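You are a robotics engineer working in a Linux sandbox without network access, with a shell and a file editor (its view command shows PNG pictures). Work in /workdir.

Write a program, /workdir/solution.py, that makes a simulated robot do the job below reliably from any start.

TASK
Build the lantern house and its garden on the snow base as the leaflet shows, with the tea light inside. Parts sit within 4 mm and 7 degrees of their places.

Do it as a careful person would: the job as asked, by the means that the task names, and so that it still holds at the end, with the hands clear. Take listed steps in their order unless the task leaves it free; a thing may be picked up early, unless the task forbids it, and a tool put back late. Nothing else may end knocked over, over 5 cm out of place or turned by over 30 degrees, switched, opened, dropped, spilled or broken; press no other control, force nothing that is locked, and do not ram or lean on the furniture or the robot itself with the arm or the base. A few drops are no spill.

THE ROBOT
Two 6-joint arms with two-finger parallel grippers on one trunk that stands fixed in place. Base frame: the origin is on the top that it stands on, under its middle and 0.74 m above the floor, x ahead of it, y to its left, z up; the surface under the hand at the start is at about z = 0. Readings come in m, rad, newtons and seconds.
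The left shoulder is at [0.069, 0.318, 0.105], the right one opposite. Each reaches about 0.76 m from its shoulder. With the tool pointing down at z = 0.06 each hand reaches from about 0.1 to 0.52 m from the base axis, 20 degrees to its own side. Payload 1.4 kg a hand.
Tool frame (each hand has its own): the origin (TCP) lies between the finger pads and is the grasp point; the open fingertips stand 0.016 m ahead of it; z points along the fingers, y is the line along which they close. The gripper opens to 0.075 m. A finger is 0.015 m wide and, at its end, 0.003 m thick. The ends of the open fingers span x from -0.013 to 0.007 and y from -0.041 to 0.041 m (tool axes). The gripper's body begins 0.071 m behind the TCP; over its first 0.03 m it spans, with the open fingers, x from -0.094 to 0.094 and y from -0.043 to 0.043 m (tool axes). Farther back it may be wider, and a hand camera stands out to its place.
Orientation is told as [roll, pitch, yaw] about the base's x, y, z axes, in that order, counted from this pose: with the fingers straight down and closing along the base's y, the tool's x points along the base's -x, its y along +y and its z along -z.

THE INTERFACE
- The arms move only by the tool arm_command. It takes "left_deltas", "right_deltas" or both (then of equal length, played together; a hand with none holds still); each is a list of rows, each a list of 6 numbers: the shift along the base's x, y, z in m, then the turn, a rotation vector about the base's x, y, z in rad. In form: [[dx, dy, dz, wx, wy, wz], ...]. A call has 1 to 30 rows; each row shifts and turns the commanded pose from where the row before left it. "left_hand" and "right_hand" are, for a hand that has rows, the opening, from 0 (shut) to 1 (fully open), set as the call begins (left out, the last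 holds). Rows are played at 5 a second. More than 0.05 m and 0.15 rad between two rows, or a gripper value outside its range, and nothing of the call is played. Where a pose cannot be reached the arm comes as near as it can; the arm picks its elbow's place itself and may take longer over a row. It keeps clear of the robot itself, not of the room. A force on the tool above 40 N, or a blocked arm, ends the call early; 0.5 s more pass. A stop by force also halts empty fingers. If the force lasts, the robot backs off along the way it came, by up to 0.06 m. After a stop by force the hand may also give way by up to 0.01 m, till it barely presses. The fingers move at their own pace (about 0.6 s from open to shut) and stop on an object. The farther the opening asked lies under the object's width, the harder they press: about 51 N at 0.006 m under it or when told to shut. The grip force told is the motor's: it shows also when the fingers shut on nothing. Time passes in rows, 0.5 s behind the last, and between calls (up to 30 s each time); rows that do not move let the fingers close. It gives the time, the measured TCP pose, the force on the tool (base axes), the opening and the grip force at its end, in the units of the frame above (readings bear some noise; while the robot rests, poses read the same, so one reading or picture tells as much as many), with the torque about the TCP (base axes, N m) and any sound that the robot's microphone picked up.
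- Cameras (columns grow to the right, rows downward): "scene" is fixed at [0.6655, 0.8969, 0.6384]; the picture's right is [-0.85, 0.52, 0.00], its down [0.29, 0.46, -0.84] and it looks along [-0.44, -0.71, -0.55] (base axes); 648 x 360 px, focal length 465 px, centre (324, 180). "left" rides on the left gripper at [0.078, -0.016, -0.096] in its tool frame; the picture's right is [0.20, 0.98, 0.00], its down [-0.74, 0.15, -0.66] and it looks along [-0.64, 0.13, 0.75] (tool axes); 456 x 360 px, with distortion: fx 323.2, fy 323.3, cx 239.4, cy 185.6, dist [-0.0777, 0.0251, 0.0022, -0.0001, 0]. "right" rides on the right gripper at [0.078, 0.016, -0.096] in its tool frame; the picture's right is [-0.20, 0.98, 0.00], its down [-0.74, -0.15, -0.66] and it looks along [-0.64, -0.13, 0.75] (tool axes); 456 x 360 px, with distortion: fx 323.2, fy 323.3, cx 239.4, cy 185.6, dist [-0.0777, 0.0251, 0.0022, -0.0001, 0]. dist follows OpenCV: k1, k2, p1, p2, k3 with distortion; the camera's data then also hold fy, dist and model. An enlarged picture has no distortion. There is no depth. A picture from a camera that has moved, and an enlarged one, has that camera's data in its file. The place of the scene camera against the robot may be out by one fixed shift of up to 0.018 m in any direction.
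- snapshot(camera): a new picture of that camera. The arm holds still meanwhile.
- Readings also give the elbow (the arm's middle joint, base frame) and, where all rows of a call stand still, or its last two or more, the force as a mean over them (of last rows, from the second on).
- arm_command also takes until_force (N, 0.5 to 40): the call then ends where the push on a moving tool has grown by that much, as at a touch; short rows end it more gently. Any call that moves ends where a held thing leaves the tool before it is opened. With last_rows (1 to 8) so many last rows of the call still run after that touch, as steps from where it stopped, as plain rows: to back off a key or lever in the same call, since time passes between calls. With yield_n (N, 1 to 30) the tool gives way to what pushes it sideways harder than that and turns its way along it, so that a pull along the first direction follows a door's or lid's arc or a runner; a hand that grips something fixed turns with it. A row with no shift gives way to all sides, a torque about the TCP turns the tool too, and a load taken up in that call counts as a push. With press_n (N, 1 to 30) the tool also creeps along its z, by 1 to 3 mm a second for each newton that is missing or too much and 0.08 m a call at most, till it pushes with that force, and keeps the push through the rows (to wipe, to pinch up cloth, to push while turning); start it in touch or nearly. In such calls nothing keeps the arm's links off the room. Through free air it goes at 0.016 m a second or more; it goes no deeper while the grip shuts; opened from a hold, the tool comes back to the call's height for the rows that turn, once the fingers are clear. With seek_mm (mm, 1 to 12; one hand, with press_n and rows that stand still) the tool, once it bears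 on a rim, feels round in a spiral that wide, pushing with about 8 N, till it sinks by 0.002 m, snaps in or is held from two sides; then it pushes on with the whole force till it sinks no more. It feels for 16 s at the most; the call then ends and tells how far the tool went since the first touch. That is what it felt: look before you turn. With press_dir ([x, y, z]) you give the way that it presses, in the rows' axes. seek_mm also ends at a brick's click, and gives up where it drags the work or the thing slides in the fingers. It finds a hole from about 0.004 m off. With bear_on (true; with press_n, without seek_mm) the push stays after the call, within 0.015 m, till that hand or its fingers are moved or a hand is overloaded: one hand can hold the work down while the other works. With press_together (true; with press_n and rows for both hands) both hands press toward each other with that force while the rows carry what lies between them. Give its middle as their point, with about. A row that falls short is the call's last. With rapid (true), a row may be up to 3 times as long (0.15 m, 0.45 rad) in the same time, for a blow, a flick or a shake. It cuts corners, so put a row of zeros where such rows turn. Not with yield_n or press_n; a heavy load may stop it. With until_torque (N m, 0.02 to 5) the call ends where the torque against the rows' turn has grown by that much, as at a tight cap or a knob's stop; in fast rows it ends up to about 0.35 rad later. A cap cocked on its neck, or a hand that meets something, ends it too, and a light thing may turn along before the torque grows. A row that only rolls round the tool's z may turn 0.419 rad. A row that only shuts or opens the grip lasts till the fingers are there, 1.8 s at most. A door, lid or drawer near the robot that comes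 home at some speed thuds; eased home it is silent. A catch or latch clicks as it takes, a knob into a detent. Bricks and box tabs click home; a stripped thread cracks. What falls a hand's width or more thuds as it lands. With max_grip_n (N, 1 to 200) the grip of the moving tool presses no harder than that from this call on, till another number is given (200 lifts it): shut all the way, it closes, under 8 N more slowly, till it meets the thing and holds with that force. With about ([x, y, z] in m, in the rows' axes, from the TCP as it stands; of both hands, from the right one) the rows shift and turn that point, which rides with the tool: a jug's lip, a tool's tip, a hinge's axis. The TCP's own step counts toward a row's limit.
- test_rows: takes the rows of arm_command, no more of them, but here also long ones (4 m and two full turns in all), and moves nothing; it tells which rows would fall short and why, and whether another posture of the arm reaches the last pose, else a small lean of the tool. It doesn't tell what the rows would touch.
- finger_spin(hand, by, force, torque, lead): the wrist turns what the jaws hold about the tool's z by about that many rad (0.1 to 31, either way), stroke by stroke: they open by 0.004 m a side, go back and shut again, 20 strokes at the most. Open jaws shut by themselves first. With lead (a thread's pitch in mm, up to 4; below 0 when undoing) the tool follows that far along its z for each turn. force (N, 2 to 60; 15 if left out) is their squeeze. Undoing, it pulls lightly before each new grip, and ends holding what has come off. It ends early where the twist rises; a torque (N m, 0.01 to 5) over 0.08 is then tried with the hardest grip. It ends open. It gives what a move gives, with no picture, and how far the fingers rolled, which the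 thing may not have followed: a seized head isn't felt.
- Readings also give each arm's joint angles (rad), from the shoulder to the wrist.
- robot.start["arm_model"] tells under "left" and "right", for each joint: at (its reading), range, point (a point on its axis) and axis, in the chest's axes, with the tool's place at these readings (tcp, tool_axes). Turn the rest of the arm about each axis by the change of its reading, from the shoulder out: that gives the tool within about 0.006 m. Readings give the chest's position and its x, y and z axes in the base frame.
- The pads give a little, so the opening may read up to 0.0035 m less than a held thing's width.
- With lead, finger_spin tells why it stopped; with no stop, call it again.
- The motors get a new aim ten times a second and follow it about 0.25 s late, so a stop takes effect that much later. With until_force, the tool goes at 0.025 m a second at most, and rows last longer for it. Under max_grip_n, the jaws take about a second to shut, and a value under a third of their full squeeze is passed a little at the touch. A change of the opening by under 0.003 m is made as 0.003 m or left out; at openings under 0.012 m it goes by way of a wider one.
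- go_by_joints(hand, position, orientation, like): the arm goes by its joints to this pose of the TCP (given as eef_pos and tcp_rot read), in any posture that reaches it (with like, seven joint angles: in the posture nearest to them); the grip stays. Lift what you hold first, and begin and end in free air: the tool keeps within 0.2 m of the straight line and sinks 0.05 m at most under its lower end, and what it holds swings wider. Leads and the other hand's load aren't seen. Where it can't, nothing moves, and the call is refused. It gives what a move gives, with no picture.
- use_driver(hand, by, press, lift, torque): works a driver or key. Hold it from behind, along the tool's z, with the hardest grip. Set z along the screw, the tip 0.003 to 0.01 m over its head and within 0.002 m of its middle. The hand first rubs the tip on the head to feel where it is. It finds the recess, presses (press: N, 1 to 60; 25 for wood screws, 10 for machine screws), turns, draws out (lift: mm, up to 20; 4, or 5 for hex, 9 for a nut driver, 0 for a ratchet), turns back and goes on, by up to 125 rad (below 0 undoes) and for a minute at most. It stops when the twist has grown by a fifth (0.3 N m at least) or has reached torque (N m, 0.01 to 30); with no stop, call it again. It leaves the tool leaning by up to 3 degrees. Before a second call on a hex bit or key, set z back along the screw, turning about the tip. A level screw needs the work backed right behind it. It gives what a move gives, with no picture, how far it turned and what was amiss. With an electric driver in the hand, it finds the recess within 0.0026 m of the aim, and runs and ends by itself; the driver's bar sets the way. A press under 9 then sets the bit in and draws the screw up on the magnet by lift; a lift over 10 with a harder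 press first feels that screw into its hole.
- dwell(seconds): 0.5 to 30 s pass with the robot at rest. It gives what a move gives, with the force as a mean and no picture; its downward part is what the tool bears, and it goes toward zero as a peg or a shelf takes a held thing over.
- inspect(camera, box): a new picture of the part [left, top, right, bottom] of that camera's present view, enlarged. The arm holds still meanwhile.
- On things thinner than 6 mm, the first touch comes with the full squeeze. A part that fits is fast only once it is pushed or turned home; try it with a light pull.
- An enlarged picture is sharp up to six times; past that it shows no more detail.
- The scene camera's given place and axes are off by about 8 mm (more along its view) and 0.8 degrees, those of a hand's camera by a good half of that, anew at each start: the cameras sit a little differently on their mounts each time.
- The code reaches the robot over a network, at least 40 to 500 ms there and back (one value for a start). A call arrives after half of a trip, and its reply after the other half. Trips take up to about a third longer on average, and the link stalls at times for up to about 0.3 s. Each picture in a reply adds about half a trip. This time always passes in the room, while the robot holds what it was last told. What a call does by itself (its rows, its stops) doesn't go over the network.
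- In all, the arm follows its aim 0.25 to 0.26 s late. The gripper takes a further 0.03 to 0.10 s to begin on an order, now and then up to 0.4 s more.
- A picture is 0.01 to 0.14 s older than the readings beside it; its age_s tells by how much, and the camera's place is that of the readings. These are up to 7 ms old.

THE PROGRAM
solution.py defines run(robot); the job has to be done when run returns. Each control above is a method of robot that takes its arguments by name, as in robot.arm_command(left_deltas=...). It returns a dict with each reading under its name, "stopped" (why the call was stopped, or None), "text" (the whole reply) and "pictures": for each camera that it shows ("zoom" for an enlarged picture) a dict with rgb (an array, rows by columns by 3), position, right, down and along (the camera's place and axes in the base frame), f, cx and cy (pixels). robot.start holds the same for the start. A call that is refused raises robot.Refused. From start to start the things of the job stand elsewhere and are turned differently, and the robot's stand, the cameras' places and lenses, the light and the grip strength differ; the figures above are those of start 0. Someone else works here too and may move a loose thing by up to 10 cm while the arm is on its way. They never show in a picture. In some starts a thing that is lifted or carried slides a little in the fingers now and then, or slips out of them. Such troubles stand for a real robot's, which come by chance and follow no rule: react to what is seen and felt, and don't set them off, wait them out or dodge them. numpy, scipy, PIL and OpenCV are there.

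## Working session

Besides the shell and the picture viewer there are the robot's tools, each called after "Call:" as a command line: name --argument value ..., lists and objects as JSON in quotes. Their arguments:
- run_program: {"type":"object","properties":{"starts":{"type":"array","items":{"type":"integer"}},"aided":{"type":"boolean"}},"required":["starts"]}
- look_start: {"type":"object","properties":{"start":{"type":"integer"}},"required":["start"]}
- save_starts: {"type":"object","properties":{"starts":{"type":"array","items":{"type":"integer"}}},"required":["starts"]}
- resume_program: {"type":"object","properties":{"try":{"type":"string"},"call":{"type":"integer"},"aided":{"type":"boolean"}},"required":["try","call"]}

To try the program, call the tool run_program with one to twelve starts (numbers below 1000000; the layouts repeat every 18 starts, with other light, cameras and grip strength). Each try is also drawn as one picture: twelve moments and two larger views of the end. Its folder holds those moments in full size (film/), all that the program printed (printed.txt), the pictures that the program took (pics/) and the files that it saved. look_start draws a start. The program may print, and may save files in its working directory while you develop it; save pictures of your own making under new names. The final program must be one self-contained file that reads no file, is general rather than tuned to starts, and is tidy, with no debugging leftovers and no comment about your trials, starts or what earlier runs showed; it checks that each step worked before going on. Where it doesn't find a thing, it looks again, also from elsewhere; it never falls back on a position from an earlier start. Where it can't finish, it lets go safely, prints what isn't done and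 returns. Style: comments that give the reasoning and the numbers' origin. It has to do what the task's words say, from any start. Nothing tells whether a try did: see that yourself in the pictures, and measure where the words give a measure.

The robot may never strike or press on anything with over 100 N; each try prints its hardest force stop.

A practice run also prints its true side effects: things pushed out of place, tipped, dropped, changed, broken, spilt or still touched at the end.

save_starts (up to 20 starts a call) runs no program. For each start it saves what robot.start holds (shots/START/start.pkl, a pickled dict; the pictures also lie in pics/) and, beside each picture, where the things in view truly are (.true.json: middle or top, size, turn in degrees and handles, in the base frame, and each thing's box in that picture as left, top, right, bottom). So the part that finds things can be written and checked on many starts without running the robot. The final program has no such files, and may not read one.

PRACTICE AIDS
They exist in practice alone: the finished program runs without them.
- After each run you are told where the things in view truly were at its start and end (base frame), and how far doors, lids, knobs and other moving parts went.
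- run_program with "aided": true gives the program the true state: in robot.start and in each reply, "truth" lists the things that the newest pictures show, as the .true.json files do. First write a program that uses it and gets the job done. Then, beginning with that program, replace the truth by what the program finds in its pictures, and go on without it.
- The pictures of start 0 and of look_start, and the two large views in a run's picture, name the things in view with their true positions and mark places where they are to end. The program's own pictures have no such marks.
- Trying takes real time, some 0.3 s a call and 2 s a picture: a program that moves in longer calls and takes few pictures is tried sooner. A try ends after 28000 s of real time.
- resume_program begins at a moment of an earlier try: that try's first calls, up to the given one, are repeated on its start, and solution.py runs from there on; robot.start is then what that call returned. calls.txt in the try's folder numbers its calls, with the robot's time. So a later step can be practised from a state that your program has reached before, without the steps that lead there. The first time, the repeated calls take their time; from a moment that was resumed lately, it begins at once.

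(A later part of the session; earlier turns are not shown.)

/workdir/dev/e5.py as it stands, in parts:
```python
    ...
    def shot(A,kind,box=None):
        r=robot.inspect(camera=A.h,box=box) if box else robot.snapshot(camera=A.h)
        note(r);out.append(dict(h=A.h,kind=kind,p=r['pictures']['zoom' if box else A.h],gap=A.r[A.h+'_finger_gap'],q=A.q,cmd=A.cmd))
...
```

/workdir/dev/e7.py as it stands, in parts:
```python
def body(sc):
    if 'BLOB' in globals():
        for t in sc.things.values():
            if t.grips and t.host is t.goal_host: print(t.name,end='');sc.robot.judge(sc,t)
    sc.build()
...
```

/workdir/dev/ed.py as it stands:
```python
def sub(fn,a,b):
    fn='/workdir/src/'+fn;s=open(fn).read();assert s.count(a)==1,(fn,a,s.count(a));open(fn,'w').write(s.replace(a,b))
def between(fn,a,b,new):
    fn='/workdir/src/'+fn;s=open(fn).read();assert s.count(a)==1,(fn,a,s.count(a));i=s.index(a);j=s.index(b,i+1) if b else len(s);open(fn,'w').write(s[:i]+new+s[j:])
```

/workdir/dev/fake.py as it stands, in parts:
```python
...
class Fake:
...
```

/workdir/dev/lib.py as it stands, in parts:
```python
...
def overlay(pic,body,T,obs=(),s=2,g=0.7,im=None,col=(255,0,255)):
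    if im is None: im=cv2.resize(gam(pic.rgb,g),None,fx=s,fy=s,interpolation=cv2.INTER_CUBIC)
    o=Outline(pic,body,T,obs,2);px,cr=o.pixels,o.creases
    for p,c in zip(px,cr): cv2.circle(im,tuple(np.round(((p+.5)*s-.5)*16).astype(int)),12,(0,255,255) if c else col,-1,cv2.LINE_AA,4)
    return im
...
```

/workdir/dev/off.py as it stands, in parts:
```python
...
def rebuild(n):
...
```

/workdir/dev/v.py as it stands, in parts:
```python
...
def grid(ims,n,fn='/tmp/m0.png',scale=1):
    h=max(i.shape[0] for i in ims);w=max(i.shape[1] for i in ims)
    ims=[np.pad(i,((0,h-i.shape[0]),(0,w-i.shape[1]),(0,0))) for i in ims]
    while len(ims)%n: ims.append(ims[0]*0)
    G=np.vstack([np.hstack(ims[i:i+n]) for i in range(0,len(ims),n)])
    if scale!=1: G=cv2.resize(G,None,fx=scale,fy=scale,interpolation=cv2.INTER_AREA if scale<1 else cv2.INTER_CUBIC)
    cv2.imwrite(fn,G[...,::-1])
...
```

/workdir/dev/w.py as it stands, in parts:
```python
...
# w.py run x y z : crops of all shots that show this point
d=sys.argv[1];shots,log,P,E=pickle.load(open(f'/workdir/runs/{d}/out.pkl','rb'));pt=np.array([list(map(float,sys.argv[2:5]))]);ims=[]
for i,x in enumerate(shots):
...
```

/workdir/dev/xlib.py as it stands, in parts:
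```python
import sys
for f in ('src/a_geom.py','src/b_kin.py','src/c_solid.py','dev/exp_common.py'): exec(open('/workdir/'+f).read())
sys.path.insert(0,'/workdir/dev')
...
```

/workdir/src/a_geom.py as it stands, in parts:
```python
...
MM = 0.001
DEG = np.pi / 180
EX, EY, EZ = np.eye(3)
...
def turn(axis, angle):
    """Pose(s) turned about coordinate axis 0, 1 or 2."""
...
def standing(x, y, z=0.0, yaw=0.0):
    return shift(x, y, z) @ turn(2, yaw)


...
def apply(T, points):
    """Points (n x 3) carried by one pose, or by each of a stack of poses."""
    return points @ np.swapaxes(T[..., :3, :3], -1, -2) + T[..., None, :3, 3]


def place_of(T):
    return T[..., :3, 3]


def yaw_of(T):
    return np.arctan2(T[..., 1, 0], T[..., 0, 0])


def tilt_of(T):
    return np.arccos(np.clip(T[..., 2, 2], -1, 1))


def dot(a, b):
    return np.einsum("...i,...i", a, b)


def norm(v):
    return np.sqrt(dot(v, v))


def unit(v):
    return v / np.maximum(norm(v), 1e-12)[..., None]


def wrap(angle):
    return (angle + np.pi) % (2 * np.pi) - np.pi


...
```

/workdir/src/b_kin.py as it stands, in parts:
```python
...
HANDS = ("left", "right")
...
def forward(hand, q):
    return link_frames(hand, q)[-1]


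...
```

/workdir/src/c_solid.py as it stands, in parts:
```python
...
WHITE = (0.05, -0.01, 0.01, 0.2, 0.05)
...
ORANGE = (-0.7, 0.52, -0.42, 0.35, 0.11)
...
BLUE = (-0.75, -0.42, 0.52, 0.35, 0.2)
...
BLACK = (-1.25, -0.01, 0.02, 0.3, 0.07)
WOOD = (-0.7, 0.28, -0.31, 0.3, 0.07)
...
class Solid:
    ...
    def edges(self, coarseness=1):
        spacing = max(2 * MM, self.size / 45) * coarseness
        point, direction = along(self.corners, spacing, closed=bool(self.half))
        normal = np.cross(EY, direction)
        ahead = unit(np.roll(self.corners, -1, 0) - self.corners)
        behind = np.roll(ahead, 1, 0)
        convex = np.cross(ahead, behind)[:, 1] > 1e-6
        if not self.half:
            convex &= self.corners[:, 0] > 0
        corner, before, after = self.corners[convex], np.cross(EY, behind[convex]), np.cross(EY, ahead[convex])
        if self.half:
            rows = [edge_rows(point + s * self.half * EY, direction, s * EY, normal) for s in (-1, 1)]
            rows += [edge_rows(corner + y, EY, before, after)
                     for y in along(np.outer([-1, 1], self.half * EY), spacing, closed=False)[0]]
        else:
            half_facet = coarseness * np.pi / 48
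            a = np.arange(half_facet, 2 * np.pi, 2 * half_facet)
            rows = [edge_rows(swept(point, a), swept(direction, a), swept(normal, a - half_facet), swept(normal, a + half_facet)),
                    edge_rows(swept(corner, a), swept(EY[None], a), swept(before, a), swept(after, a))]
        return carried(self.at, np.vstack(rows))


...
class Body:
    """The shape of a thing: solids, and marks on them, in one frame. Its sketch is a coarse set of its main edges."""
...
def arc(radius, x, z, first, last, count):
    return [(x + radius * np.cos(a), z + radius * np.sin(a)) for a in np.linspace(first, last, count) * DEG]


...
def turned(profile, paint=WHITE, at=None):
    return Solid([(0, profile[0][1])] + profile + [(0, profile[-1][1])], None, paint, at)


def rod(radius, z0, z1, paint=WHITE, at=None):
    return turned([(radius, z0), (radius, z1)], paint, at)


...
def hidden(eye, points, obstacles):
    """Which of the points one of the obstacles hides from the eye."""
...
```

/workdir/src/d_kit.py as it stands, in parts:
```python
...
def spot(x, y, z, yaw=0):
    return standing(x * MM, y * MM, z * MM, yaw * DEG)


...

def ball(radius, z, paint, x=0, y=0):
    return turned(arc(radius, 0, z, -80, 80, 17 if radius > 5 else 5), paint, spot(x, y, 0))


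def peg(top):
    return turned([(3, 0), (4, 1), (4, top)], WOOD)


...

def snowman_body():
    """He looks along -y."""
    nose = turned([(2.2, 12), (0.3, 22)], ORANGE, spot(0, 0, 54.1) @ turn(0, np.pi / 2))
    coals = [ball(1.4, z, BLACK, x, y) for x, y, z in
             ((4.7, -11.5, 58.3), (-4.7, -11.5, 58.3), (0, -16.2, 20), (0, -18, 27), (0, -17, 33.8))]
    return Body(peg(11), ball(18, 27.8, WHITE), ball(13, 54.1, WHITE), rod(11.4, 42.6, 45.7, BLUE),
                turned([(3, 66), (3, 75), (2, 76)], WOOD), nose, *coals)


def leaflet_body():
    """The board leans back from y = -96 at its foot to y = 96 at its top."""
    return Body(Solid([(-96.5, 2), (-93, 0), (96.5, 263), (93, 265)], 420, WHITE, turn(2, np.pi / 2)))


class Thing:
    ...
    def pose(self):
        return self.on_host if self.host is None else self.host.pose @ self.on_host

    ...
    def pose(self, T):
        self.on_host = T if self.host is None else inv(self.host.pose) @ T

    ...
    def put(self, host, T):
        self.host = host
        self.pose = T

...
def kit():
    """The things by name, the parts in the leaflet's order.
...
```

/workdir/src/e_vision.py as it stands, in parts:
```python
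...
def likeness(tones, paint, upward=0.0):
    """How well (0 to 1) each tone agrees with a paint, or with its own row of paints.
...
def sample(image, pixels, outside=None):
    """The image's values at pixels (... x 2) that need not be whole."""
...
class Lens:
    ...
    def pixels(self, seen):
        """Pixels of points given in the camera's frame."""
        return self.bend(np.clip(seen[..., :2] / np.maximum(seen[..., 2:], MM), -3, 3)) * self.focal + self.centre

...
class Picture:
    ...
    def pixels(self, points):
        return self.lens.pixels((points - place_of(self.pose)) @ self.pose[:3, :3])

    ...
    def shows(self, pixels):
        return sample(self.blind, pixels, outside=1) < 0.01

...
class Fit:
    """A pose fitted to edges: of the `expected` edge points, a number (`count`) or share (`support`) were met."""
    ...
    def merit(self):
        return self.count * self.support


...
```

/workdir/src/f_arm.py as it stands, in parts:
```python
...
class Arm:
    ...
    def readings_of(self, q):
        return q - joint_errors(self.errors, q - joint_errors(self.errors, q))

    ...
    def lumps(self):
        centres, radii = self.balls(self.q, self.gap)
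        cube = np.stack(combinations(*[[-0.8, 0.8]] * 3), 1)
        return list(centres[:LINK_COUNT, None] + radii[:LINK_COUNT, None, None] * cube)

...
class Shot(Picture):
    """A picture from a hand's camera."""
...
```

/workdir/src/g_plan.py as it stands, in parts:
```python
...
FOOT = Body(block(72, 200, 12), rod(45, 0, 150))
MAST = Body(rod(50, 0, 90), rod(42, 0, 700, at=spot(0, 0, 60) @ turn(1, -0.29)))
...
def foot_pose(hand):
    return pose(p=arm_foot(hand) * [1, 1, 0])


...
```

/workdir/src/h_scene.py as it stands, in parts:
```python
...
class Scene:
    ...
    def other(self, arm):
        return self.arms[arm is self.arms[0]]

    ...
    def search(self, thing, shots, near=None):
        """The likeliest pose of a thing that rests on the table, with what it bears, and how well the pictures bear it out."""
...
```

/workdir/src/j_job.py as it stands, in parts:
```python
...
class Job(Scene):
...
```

View /tmp/m1.png

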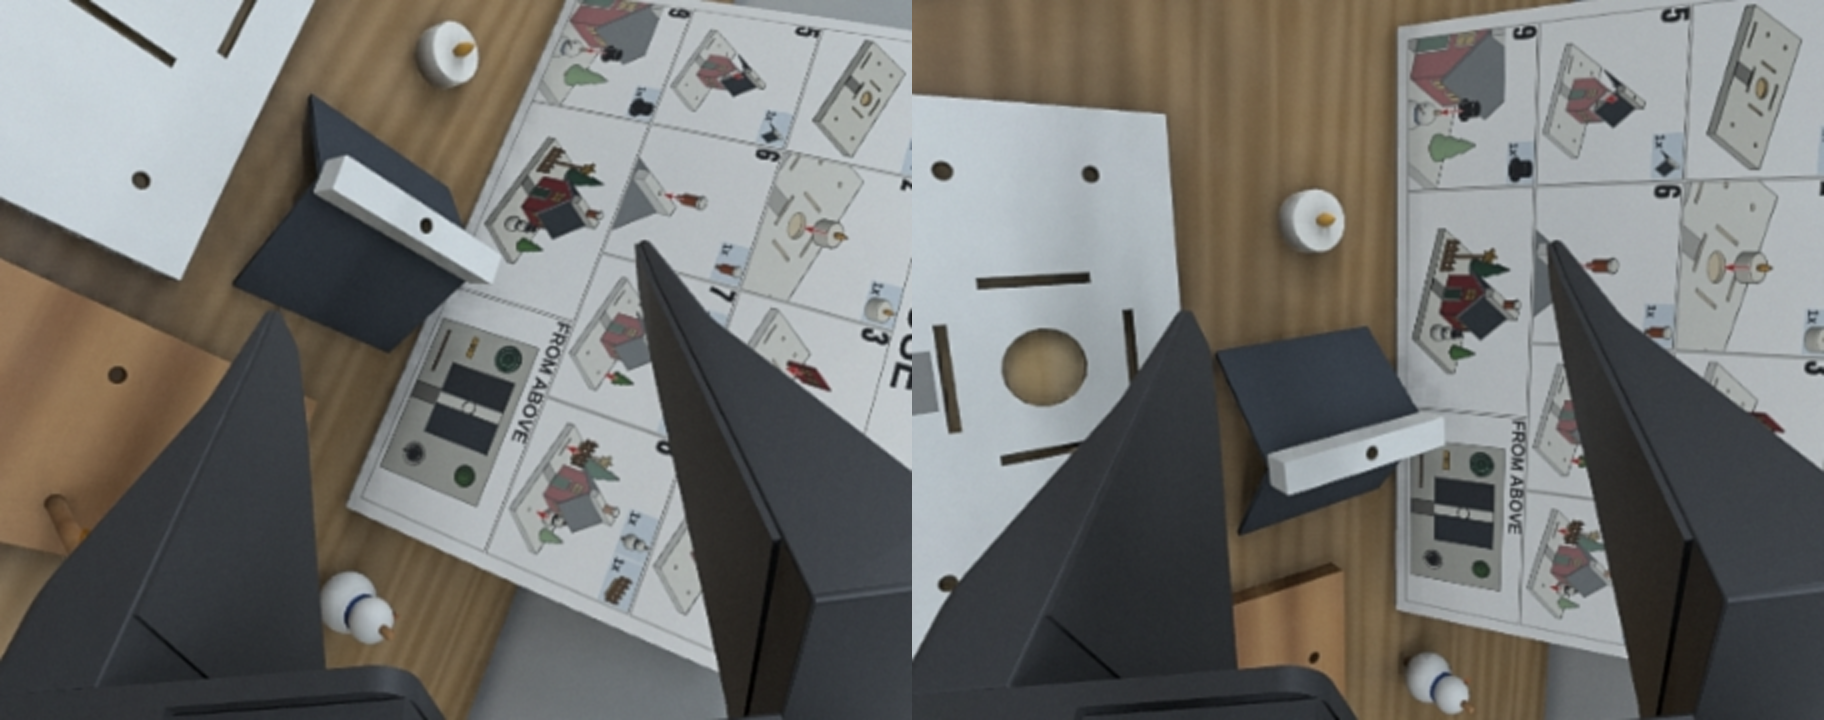

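```bash
cd /workdir/dev; cat >> off.py <<'E'
def rebuild2(d,n):
    shots,log,P,E=pickle.load(open(f'/workdir/runs/{d}/out.pkl','rb'))
    R=Fake(n%18);Shot.sight_fingers=lambda s:[];sc=Job(R)
    for a,(e,m) in zip(sc.arms,E): a.errors,a.nominal_mount,a.doubt=e,m,0;a.reading=forward(a.hand,a.readings_of(sc.parking[a]))
    for x in shots:
        rgb,f,c,d,T,bl,hand,q,gap,reading=x[:10];a=sc.arms[HANDS.index(hand)];C=reading@a.nominal_mount
        keep=a.reading;a.reading=reading;a.gap=gap
        s=Shot(a,dict(rgb=rgb,f=f[0],fy=f[1],cx=c[0],cy=c[1],dist=d,position=C[:3,3],right=C[:3,0],down=C[:3,1],along=C[:3,2]))
        fixed = [(MAST, np.eye(4))] + [(FOOT, foot_pose(hand)) for hand in HANDS]
        s.robot_lumps=[apply(T, lump) for body, T in fixed for lump in body.lumps]+a.lumps()+sc.other(a).lumps()
        a.reading=keep;sc.shots.append(s)
    for k,T in P.items(): sc.things[k].put(None,T)
    return sc
E
sed -i "s/^if __name__=='__main__':\n    sc,P/XX/" off.py
cat > t9.py <<'E'
from off import *
sc=rebuild2('026_start4',4);t=sc.things['snowman'];T0=standing(0.56,-0.335);t.on_host=None
for k in (21,27,29,35,16,17):
  for rests in ((0,1),(0,),(1,)):
    t.rests=kit()['snowman'].rests[list(rests)];t0=time.time()
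    T,s=sc.search(t,[sc.shots[k]],T0)
    if T is not None: f=Fit(t.body,T,[sc.shots[k]],[0.002]*3+[0.02]*3,reaches=(3,2));print(k,rests,place_of(T).round(3),round(tilt_of(T)/DEG),round(s,2),round(f.support,2),f.count,round(time.time()-t0,1))
E
python t9.py
```

```text
21 (0, 1) [ 0.528 -0.336  0.031] 102 0.15 0.56 113 0.9
21 (0,) [ 0.556 -0.335 -0.005] 0 0.13 0.48 148 0.7
21 (1,) [ 0.528 -0.337  0.031] 102 0.16 0.55 111 0.9
27 (0, 1) [ 0.552 -0.333 -0.002] 0 0.14 0.54 112 0.8
27 (0,) [ 0.553 -0.333 -0.002] 0 0.12 0.43 105 0.7
27 (1,) [ 0.528 -0.322  0.033] 102 0.13 0.47 65 0.8
29 (0, 1) [ 0.555 -0.329 -0.   ] 0 0.14 0.54 72 0.8
29 (0,) [ 0.555 -0.329 -0.   ] 0 0.16 0.54 71 0.6
29 (1,) [ 0.602 -0.353  0.032] 102 0.07 0.33 77 0.8
35 (0, 1) [ 0.559 -0.337 -0.002] 0 0.11 0.44 154 0.8
35 (0,) [ 0.558 -0.338 -0.002] 0 0.13 0.51 182 0.7
35 (1,) [ 0.606 -0.327  0.033] 102 0.08 0.33 70 0.8
16 (0, 1) [ 0.56  -0.337 -0.003] 0 0.15 0.5 186 0.8
16 (0,) [ 0.56  -0.337 -0.003] 0 0.16 0.62 176 0.7
16 (1,) [ 0.6   -0.367  0.033] 102 0.09 0.36 83 0.7
17 (0, 1) [ 0.558 -0.332 -0.003] 0 0.13 0.47 151 0.7
17 (0,) [ 0.559 -0.332 -0.004] 0 0.15 0.53 156 0.6
17 (1,) [ 0.597 -0.362  0.033] 102 0.07 0.37 85 0.8
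```

```bash
cd /workdir/dev; cat > t9.py <<'E'
from off import *
sc=rebuild2('026_start4',4);t=sc.things['snowman'];T0=standing(0.56,-0.335);t.on_host=None;ims=[]
for k in (21,27,35,16):
    t.rests=kit()['snowman'].rests[:1]
    T,s=sc.search(t,[sc.shots[k]],T0);p=sc.shots[k]
    u,v=p.pixels(apply(T,t.body.middle[None]))[0].astype(int)
    raw=cv2.resize(gam(p.rgb,0.8),None,fx=5,fy=5,interpolation=cv2.INTER_CUBIC);im=overlay(p,t.body,T,s=5,im=raw.copy())
    for x in (raw,im): ims.append(np.pad(x,((225,225),(225,225),(0,0)))[5*v:5*v+450,5*u:5*u+450])
grid(ims,4)
E
python t9.py
```

```text
(no output)
```

View /tmp/m0.png

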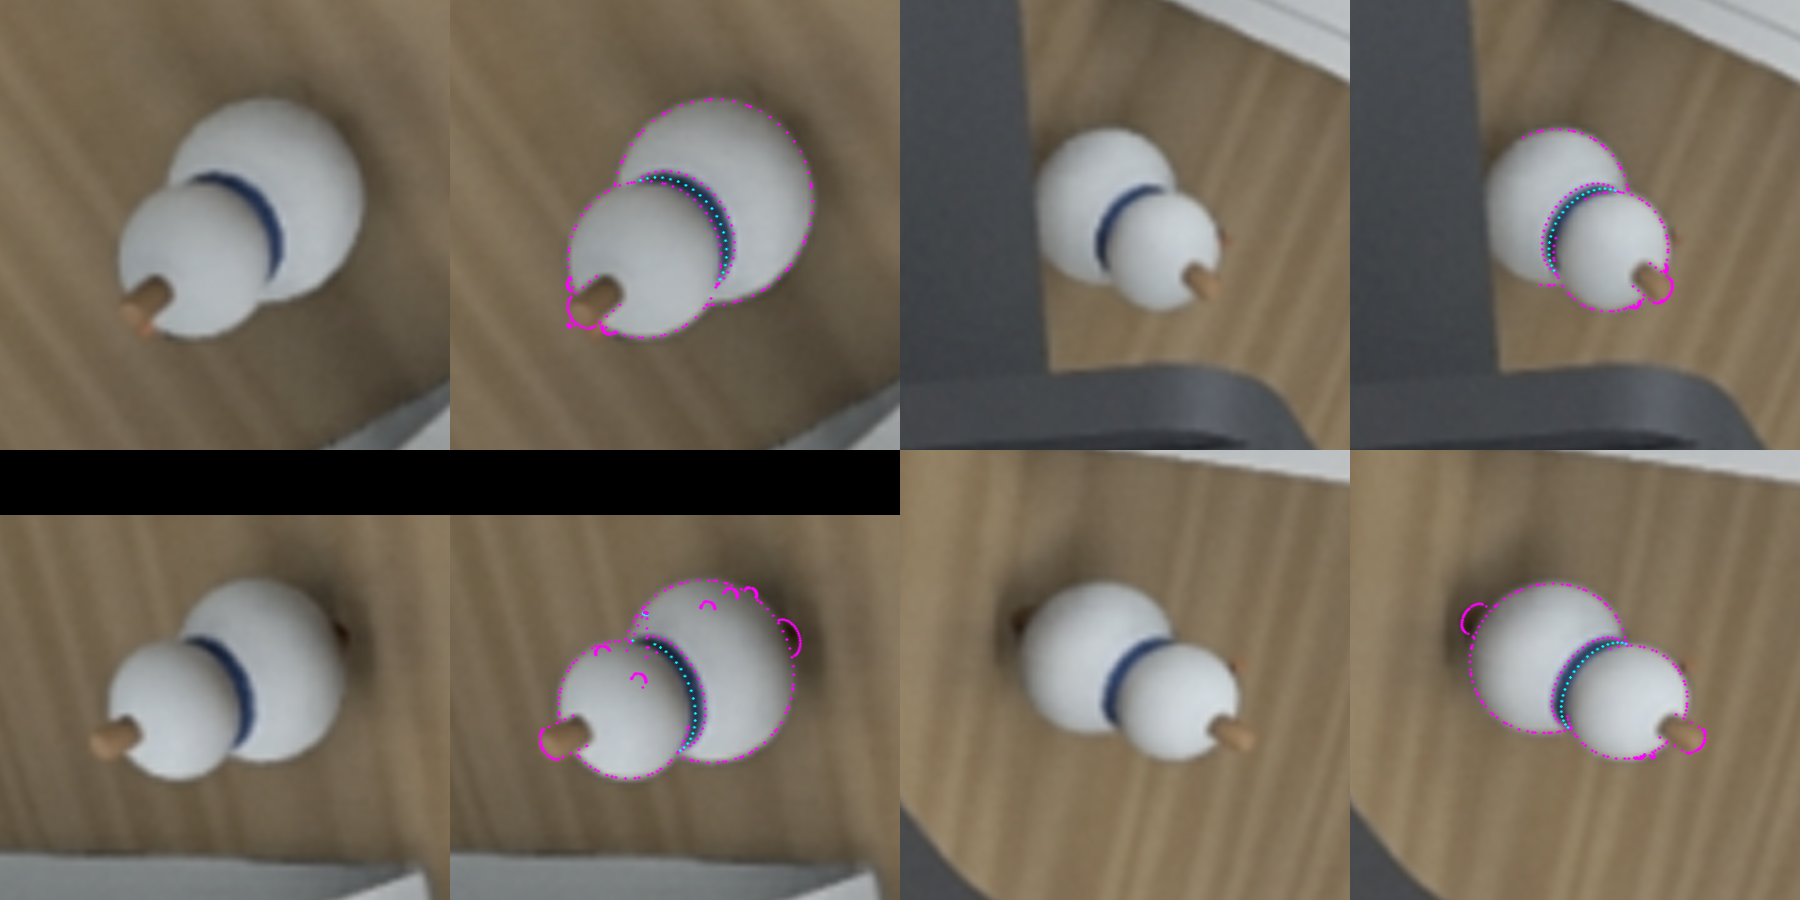

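```bash
cd /workdir/dev; python - <<'E'
from ed import *
sub('c_solid.py','''            half_facet = coarseness * np.pi / 48
''','''            half_facet = np.pi / max(12, int(min(48, 2 * np.pi * self.corners[:, 0].max() / (1.5 * MM)) / coarseness))
''')
sub('d_kit.py','''def ball(radius, z, paint, x=0, y=0):
    return turned(arc(radius, 0, z, -80, 80, 17 if radius > 5 else 5), paint, spot(x, y, 0))''','''def ball(radius, z, paint, x=0, y=0):
    return turned(arc(radius, 0, z, -80, 80, 17) if radius > 5 else arc(radius, 0, z, -60, 60, 3), paint, spot(x, y, 0))''')
sub('d_kit.py','turned([(3, 66), (3, 75), (2, 76)], WOOD)','turned([(3, 66), (3, 74.5), (1.5, 76)], WOOD)')
E
cat > t10.py <<'E'
from off import *
def face_scores(shot,t,others=()):
    yaws=np.arange(0,360,3)*DEG;B=t.body
    pts=np.vstack([np.c_[np.zeros(6),-np.linspace(14,20,6),np.full(6,54.1)]*MM]+[apply(s.at,np.array([[0,0,s.corners[:,2].mean()]]))  for s in B.solids if s.paint==BLACK])
    paints=np.array([ORANGE]*6+[BLACK]*5);plain=Body(*[s for s in B.solids if s.paint in(WHITE,BLUE,WOOD)])
    W=apply(t.pose@turn(2,yaws),pts).reshape(-1,3);px=shot.pixels(W)
    vis=shot.shows(px)&~hidden(place_of(shot.pose),W+0.0*EZ,[(plain,t.pose,0),*others])
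    like=likeness(sample(shot.tones,px),np.tile(paints,(len(yaws),1)))
    return yaws,((like-0.25)*vis).reshape(len(yaws),-1).sum(1)
for n in [int(x) for x in sys.argv[1:]]:
    sc,P=rebuild(n);t=sc.things['snowman'];c,yaw,tilt=P['snowman']
    if tilt>45: continue
    for k,s in enumerate(sc.shots):
        d=norm(place_of(s.pose)-c)
        if d>0.42 or not s.shows(s.pixels(c[None]+np.eye(3)*0.02)).all(): continue
        T=standing(c[0],c[1],0,yaw+2);f=max((Fit(t.body,pose(p=[dx,dy,0])@T,[s],[0.01,0.01,0.002,0.01,0.01,0.01],reaches=(10,8,6,4,3)) for dx in(-.008,0,.008) for dy in(-.008,0,.008)),key=Fit.merit)
        t.pose=f.pose;doubt=[2*MM]*3+[DEG,DEG,15*DEG]
        fits=[Fit(t.body,T,[s],doubt,T,(4,3,2)) for T in t.pose@t.guises];best=max(fits,key=Fit.merit)
        riv=[x.merit() for x in fits if dot(x.pose[:3,1],best.pose[:3,1])<0.9]
        ys,sc_=face_scores(s,t);y=yaw_of(t.pose)+ys[sc_.argmax()]
        view=unit(place_of(s.pose)-c);front=dot(unit(view*[1,1,0]),-standing(0,0,0,yaw)[:3,1])
        print(n,k,'d %.2f elev %.0f front %.1f sup %.2f/%.2f'%(d,np.arcsin(view[2])/DEG,front,f.support,best.support),'edge err %.0f ratio %.2f'%(wrap(yaw_of(best.pose)-yaw)/DEG,best.merit()/max(riv)),'| paint err %.0f score %.1f'%(wrap(y-yaw)/DEG,sc_.max()))
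E
export OMP_NUM_THREADS=1; (python t10.py 0 1 2 3 4 5 6 7 8 > /tmp/a.txt &  python t10.py 9 10 11 12 13 14 15 16 17 > /tmp/b.txt; wait); cat /tmp/a.txt /tmp/b.txt
```

```text
0 10 d 0.34 elev 51 front -0.8 sup 0.54/0.68 edge err 25 ratio 1.06 | paint err 25 score 0.0
0 14 d 0.27 elev 58 front -0.9 sup 0.59/0.73 edge err 1 ratio 1.08 | paint err 1 score 0.7
2 6 d 0.32 elev 64 front 0.8 sup 0.66/0.77 edge err 1 ratio 1.39 | paint err 1 score 2.3
2 9 d 0.27 elev 54 front -1.0 sup 0.63/0.79 edge err -19 ratio 1.02 | paint err -8 score 0.0
2 11 d 0.31 elev 65 front -0.5 sup 0.61/0.68 edge err 67 ratio 1.07 | paint err 1 score 2.5
7 8 d 0.39 elev 61 front 0.2 sup 0.64/0.66 edge err 126 ratio 1.06 | paint err 1 score 1.8
7 9 d 0.37 elev 42 front 0.4 sup 0.80/0.79 edge err 123 ratio 1.07 | paint err 1 score 3.4
9 7 d 0.39 elev 36 front 0.2 sup 0.59/0.81 edge err -89 ratio 1.08 | paint err 1 score 2.3
10 10 d 0.36 elev 36 front -0.8 sup 0.59/0.80 edge err -41 ratio 1.01 | paint err -65 score 0.0
10 16 d 0.32 elev 49 front 0.3 sup 0.61/0.69 edge err -105 ratio 1.06 | paint err 1 score 3.0
12 13 d 0.28 elev 67 front 0.2 sup 0.61/0.79 edge err 0 ratio 1.31 | paint err 1 score 4.2
13 14 d 0.34 elev 45 front 1.0 sup 0.67/0.77 edge err 174 ratio 1.04 | paint err 1 score 0.2
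14 16 d 0.28 elev 77 front -0.4 sup 0.65/0.82 edge err 0 ratio 1.37 | paint err 1 score 2.4
16 8 d 0.29 elev 79 front -0.6 sup 0.50/0.65 edge err 1 ratio 1.24 | paint err 1 score 2.4
16 12 d 0.31 elev 47 front 0.5 sup 0.55/0.80 edge err 0 ratio 1.36 | paint err 1 score 3.7
16 13 d 0.28 elev 73 front -0.9 sup 0.59/0.77 edge err -0 ratio 1.22 | paint err -2 score 2.3
17 16 d 0.39 elev 31 front 0.4 sup 0.58/0.80 edge err -97 ratio 1.01 | paint err 1 score 4.3
```

```bash
cd /workdir/dev; python - <<'E'
from ed import *
between('d_kit.py','def snowman_body():','def leaflet_body','''def snowman_body():
    """He looks along -y."""
    nose = turned([(2.2, 12), (0.3, 22)], ORANGE, spot(0, 0, 54.1) @ turn(0, np.pi / 2))
    return Body(peg(11), ball(18, 27.8, WHITE), ball(13, 54.1, WHITE), rod(11.4, 42.6, 45.7, BLUE),
                turned([(3, 66), (3, 74.5), (1.5, 76)], WOOD), nose)


# Points just off the snowman's nose, eyes and buttons, and their paints.
FACE = np.array([(0, -y, 56.3) for y in range(14, 20)]
                + [(4.7, -12, 58.5), (-4.7, -12, 58.5), (0, -16.7, 20), (0, -18.6, 27), (0, -17.6, 33.8)]) * MM
FACE_PAINTS = np.array([ORANGE] * 6 + [BLACK] * 5)


''')
sub('d_kit.py','''FACE = np.array([(0, -y, 56.3) for y in range(14, 20)]
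''','''FACE = np.array([(0, -y, 54.1) for y in range(14, 20)]
''')
sub('d_kit.py','# Points just off the snowman\'s nose, eyes and buttons, and their paints.','# Points of the snowman\'s nose, eyes and buttons, and their paints.')
sub('d_kit.py','''def ball(radius, z, paint, x=0, y=0):
    return turned(arc(radius, 0, z, -80, 80, 17) if radius > 5 else arc(radius, 0, z, -60, 60, 3), paint, spot(x, y, 0))''','''def ball(radius, z):
    return turned(arc(radius, 0, z, -80, 80, 17))''')
sub('d_kit.py','ball(18, 27.8, WHITE), ball(13, 54.1, WHITE)','ball(18, 27.8), ball(13, 54.1)')
E
cat > t9.py <<'E'
from off import *
sc=rebuild2('026_start4',4);t=sc.things['snowman'];T0=standing(0.56,-0.335);t.on_host=None
for k in (21,27,29,35,16,17):
  for rests in ((0,1),(0,),(1,)):
    t.rests=kit()['snowman'].rests[list(rests)];t0=time.time()
    T,s=sc.search(t,[sc.shots[k]],T0)
    if T is not None: f=Fit(t.body,T,[sc.shots[k]],[0.002]*3+[0.02]*3,reaches=(3,2));print(k,rests,place_of(T).round(3),round(tilt_of(T)/DEG),round(s,2),round(f.support,2),f.count,round(time.time()-t0,1))
E
python t9.py
```

```text
21 (0, 1) [ 0.553 -0.336 -0.001] 0 0.23 0.78 133 0.7
21 (0,) [ 0.554 -0.336 -0.001] 0 0.23 0.8 135 0.6
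21 (1,) [ 0.528 -0.336  0.031] 102 0.16 0.53 90 0.7
27 (0, 1) [ 0.552 -0.332 -0.   ] 0 0.19 0.72 102 0.7
27 (0,) [ 0.552 -0.332 -0.   ] 0 0.18 0.74 103 0.5
27 (1,) [ 0.53  -0.322  0.033] 102 0.11 0.42 52 0.7
29 (0, 1) [ 0.556 -0.329 -0.   ] 0 0.19 0.58 67 0.6
29 (0,) [ 0.556 -0.329 -0.   ] 0 0.2 0.57 66 0.5
29 (1,) [ 0.584 -0.373  0.033] 102 0.06 0.35 45 0.7
35 (0, 1) [ 0.558 -0.338 -0.002] 0 0.19 0.76 136 0.7
35 (0,) [ 0.557 -0.338 -0.001] 0 0.19 0.77 138 0.6
35 (1,) [ 0.605 -0.327  0.032] 102 0.07 0.33 58 0.6
16 (0, 1) [ 0.558 -0.336 -0.   ] 0 0.25 0.78 137 0.8
16 (0,) [ 0.56  -0.337 -0.002] 0 0.24 0.77 140 0.6
16 (1,) [ 0.6   -0.367  0.033] 102 0.07 0.32 56 0.7
17 (0, 1) [ 0.557 -0.331 -0.002] 0 0.2 0.7 135 0.7
17 (0,) [ 0.556 -0.33  -0.001] 0 0.21 0.71 134 0.7
17 (1,) [ 0.597 -0.362  0.032] 102 0.06 0.37 64 0.7
```

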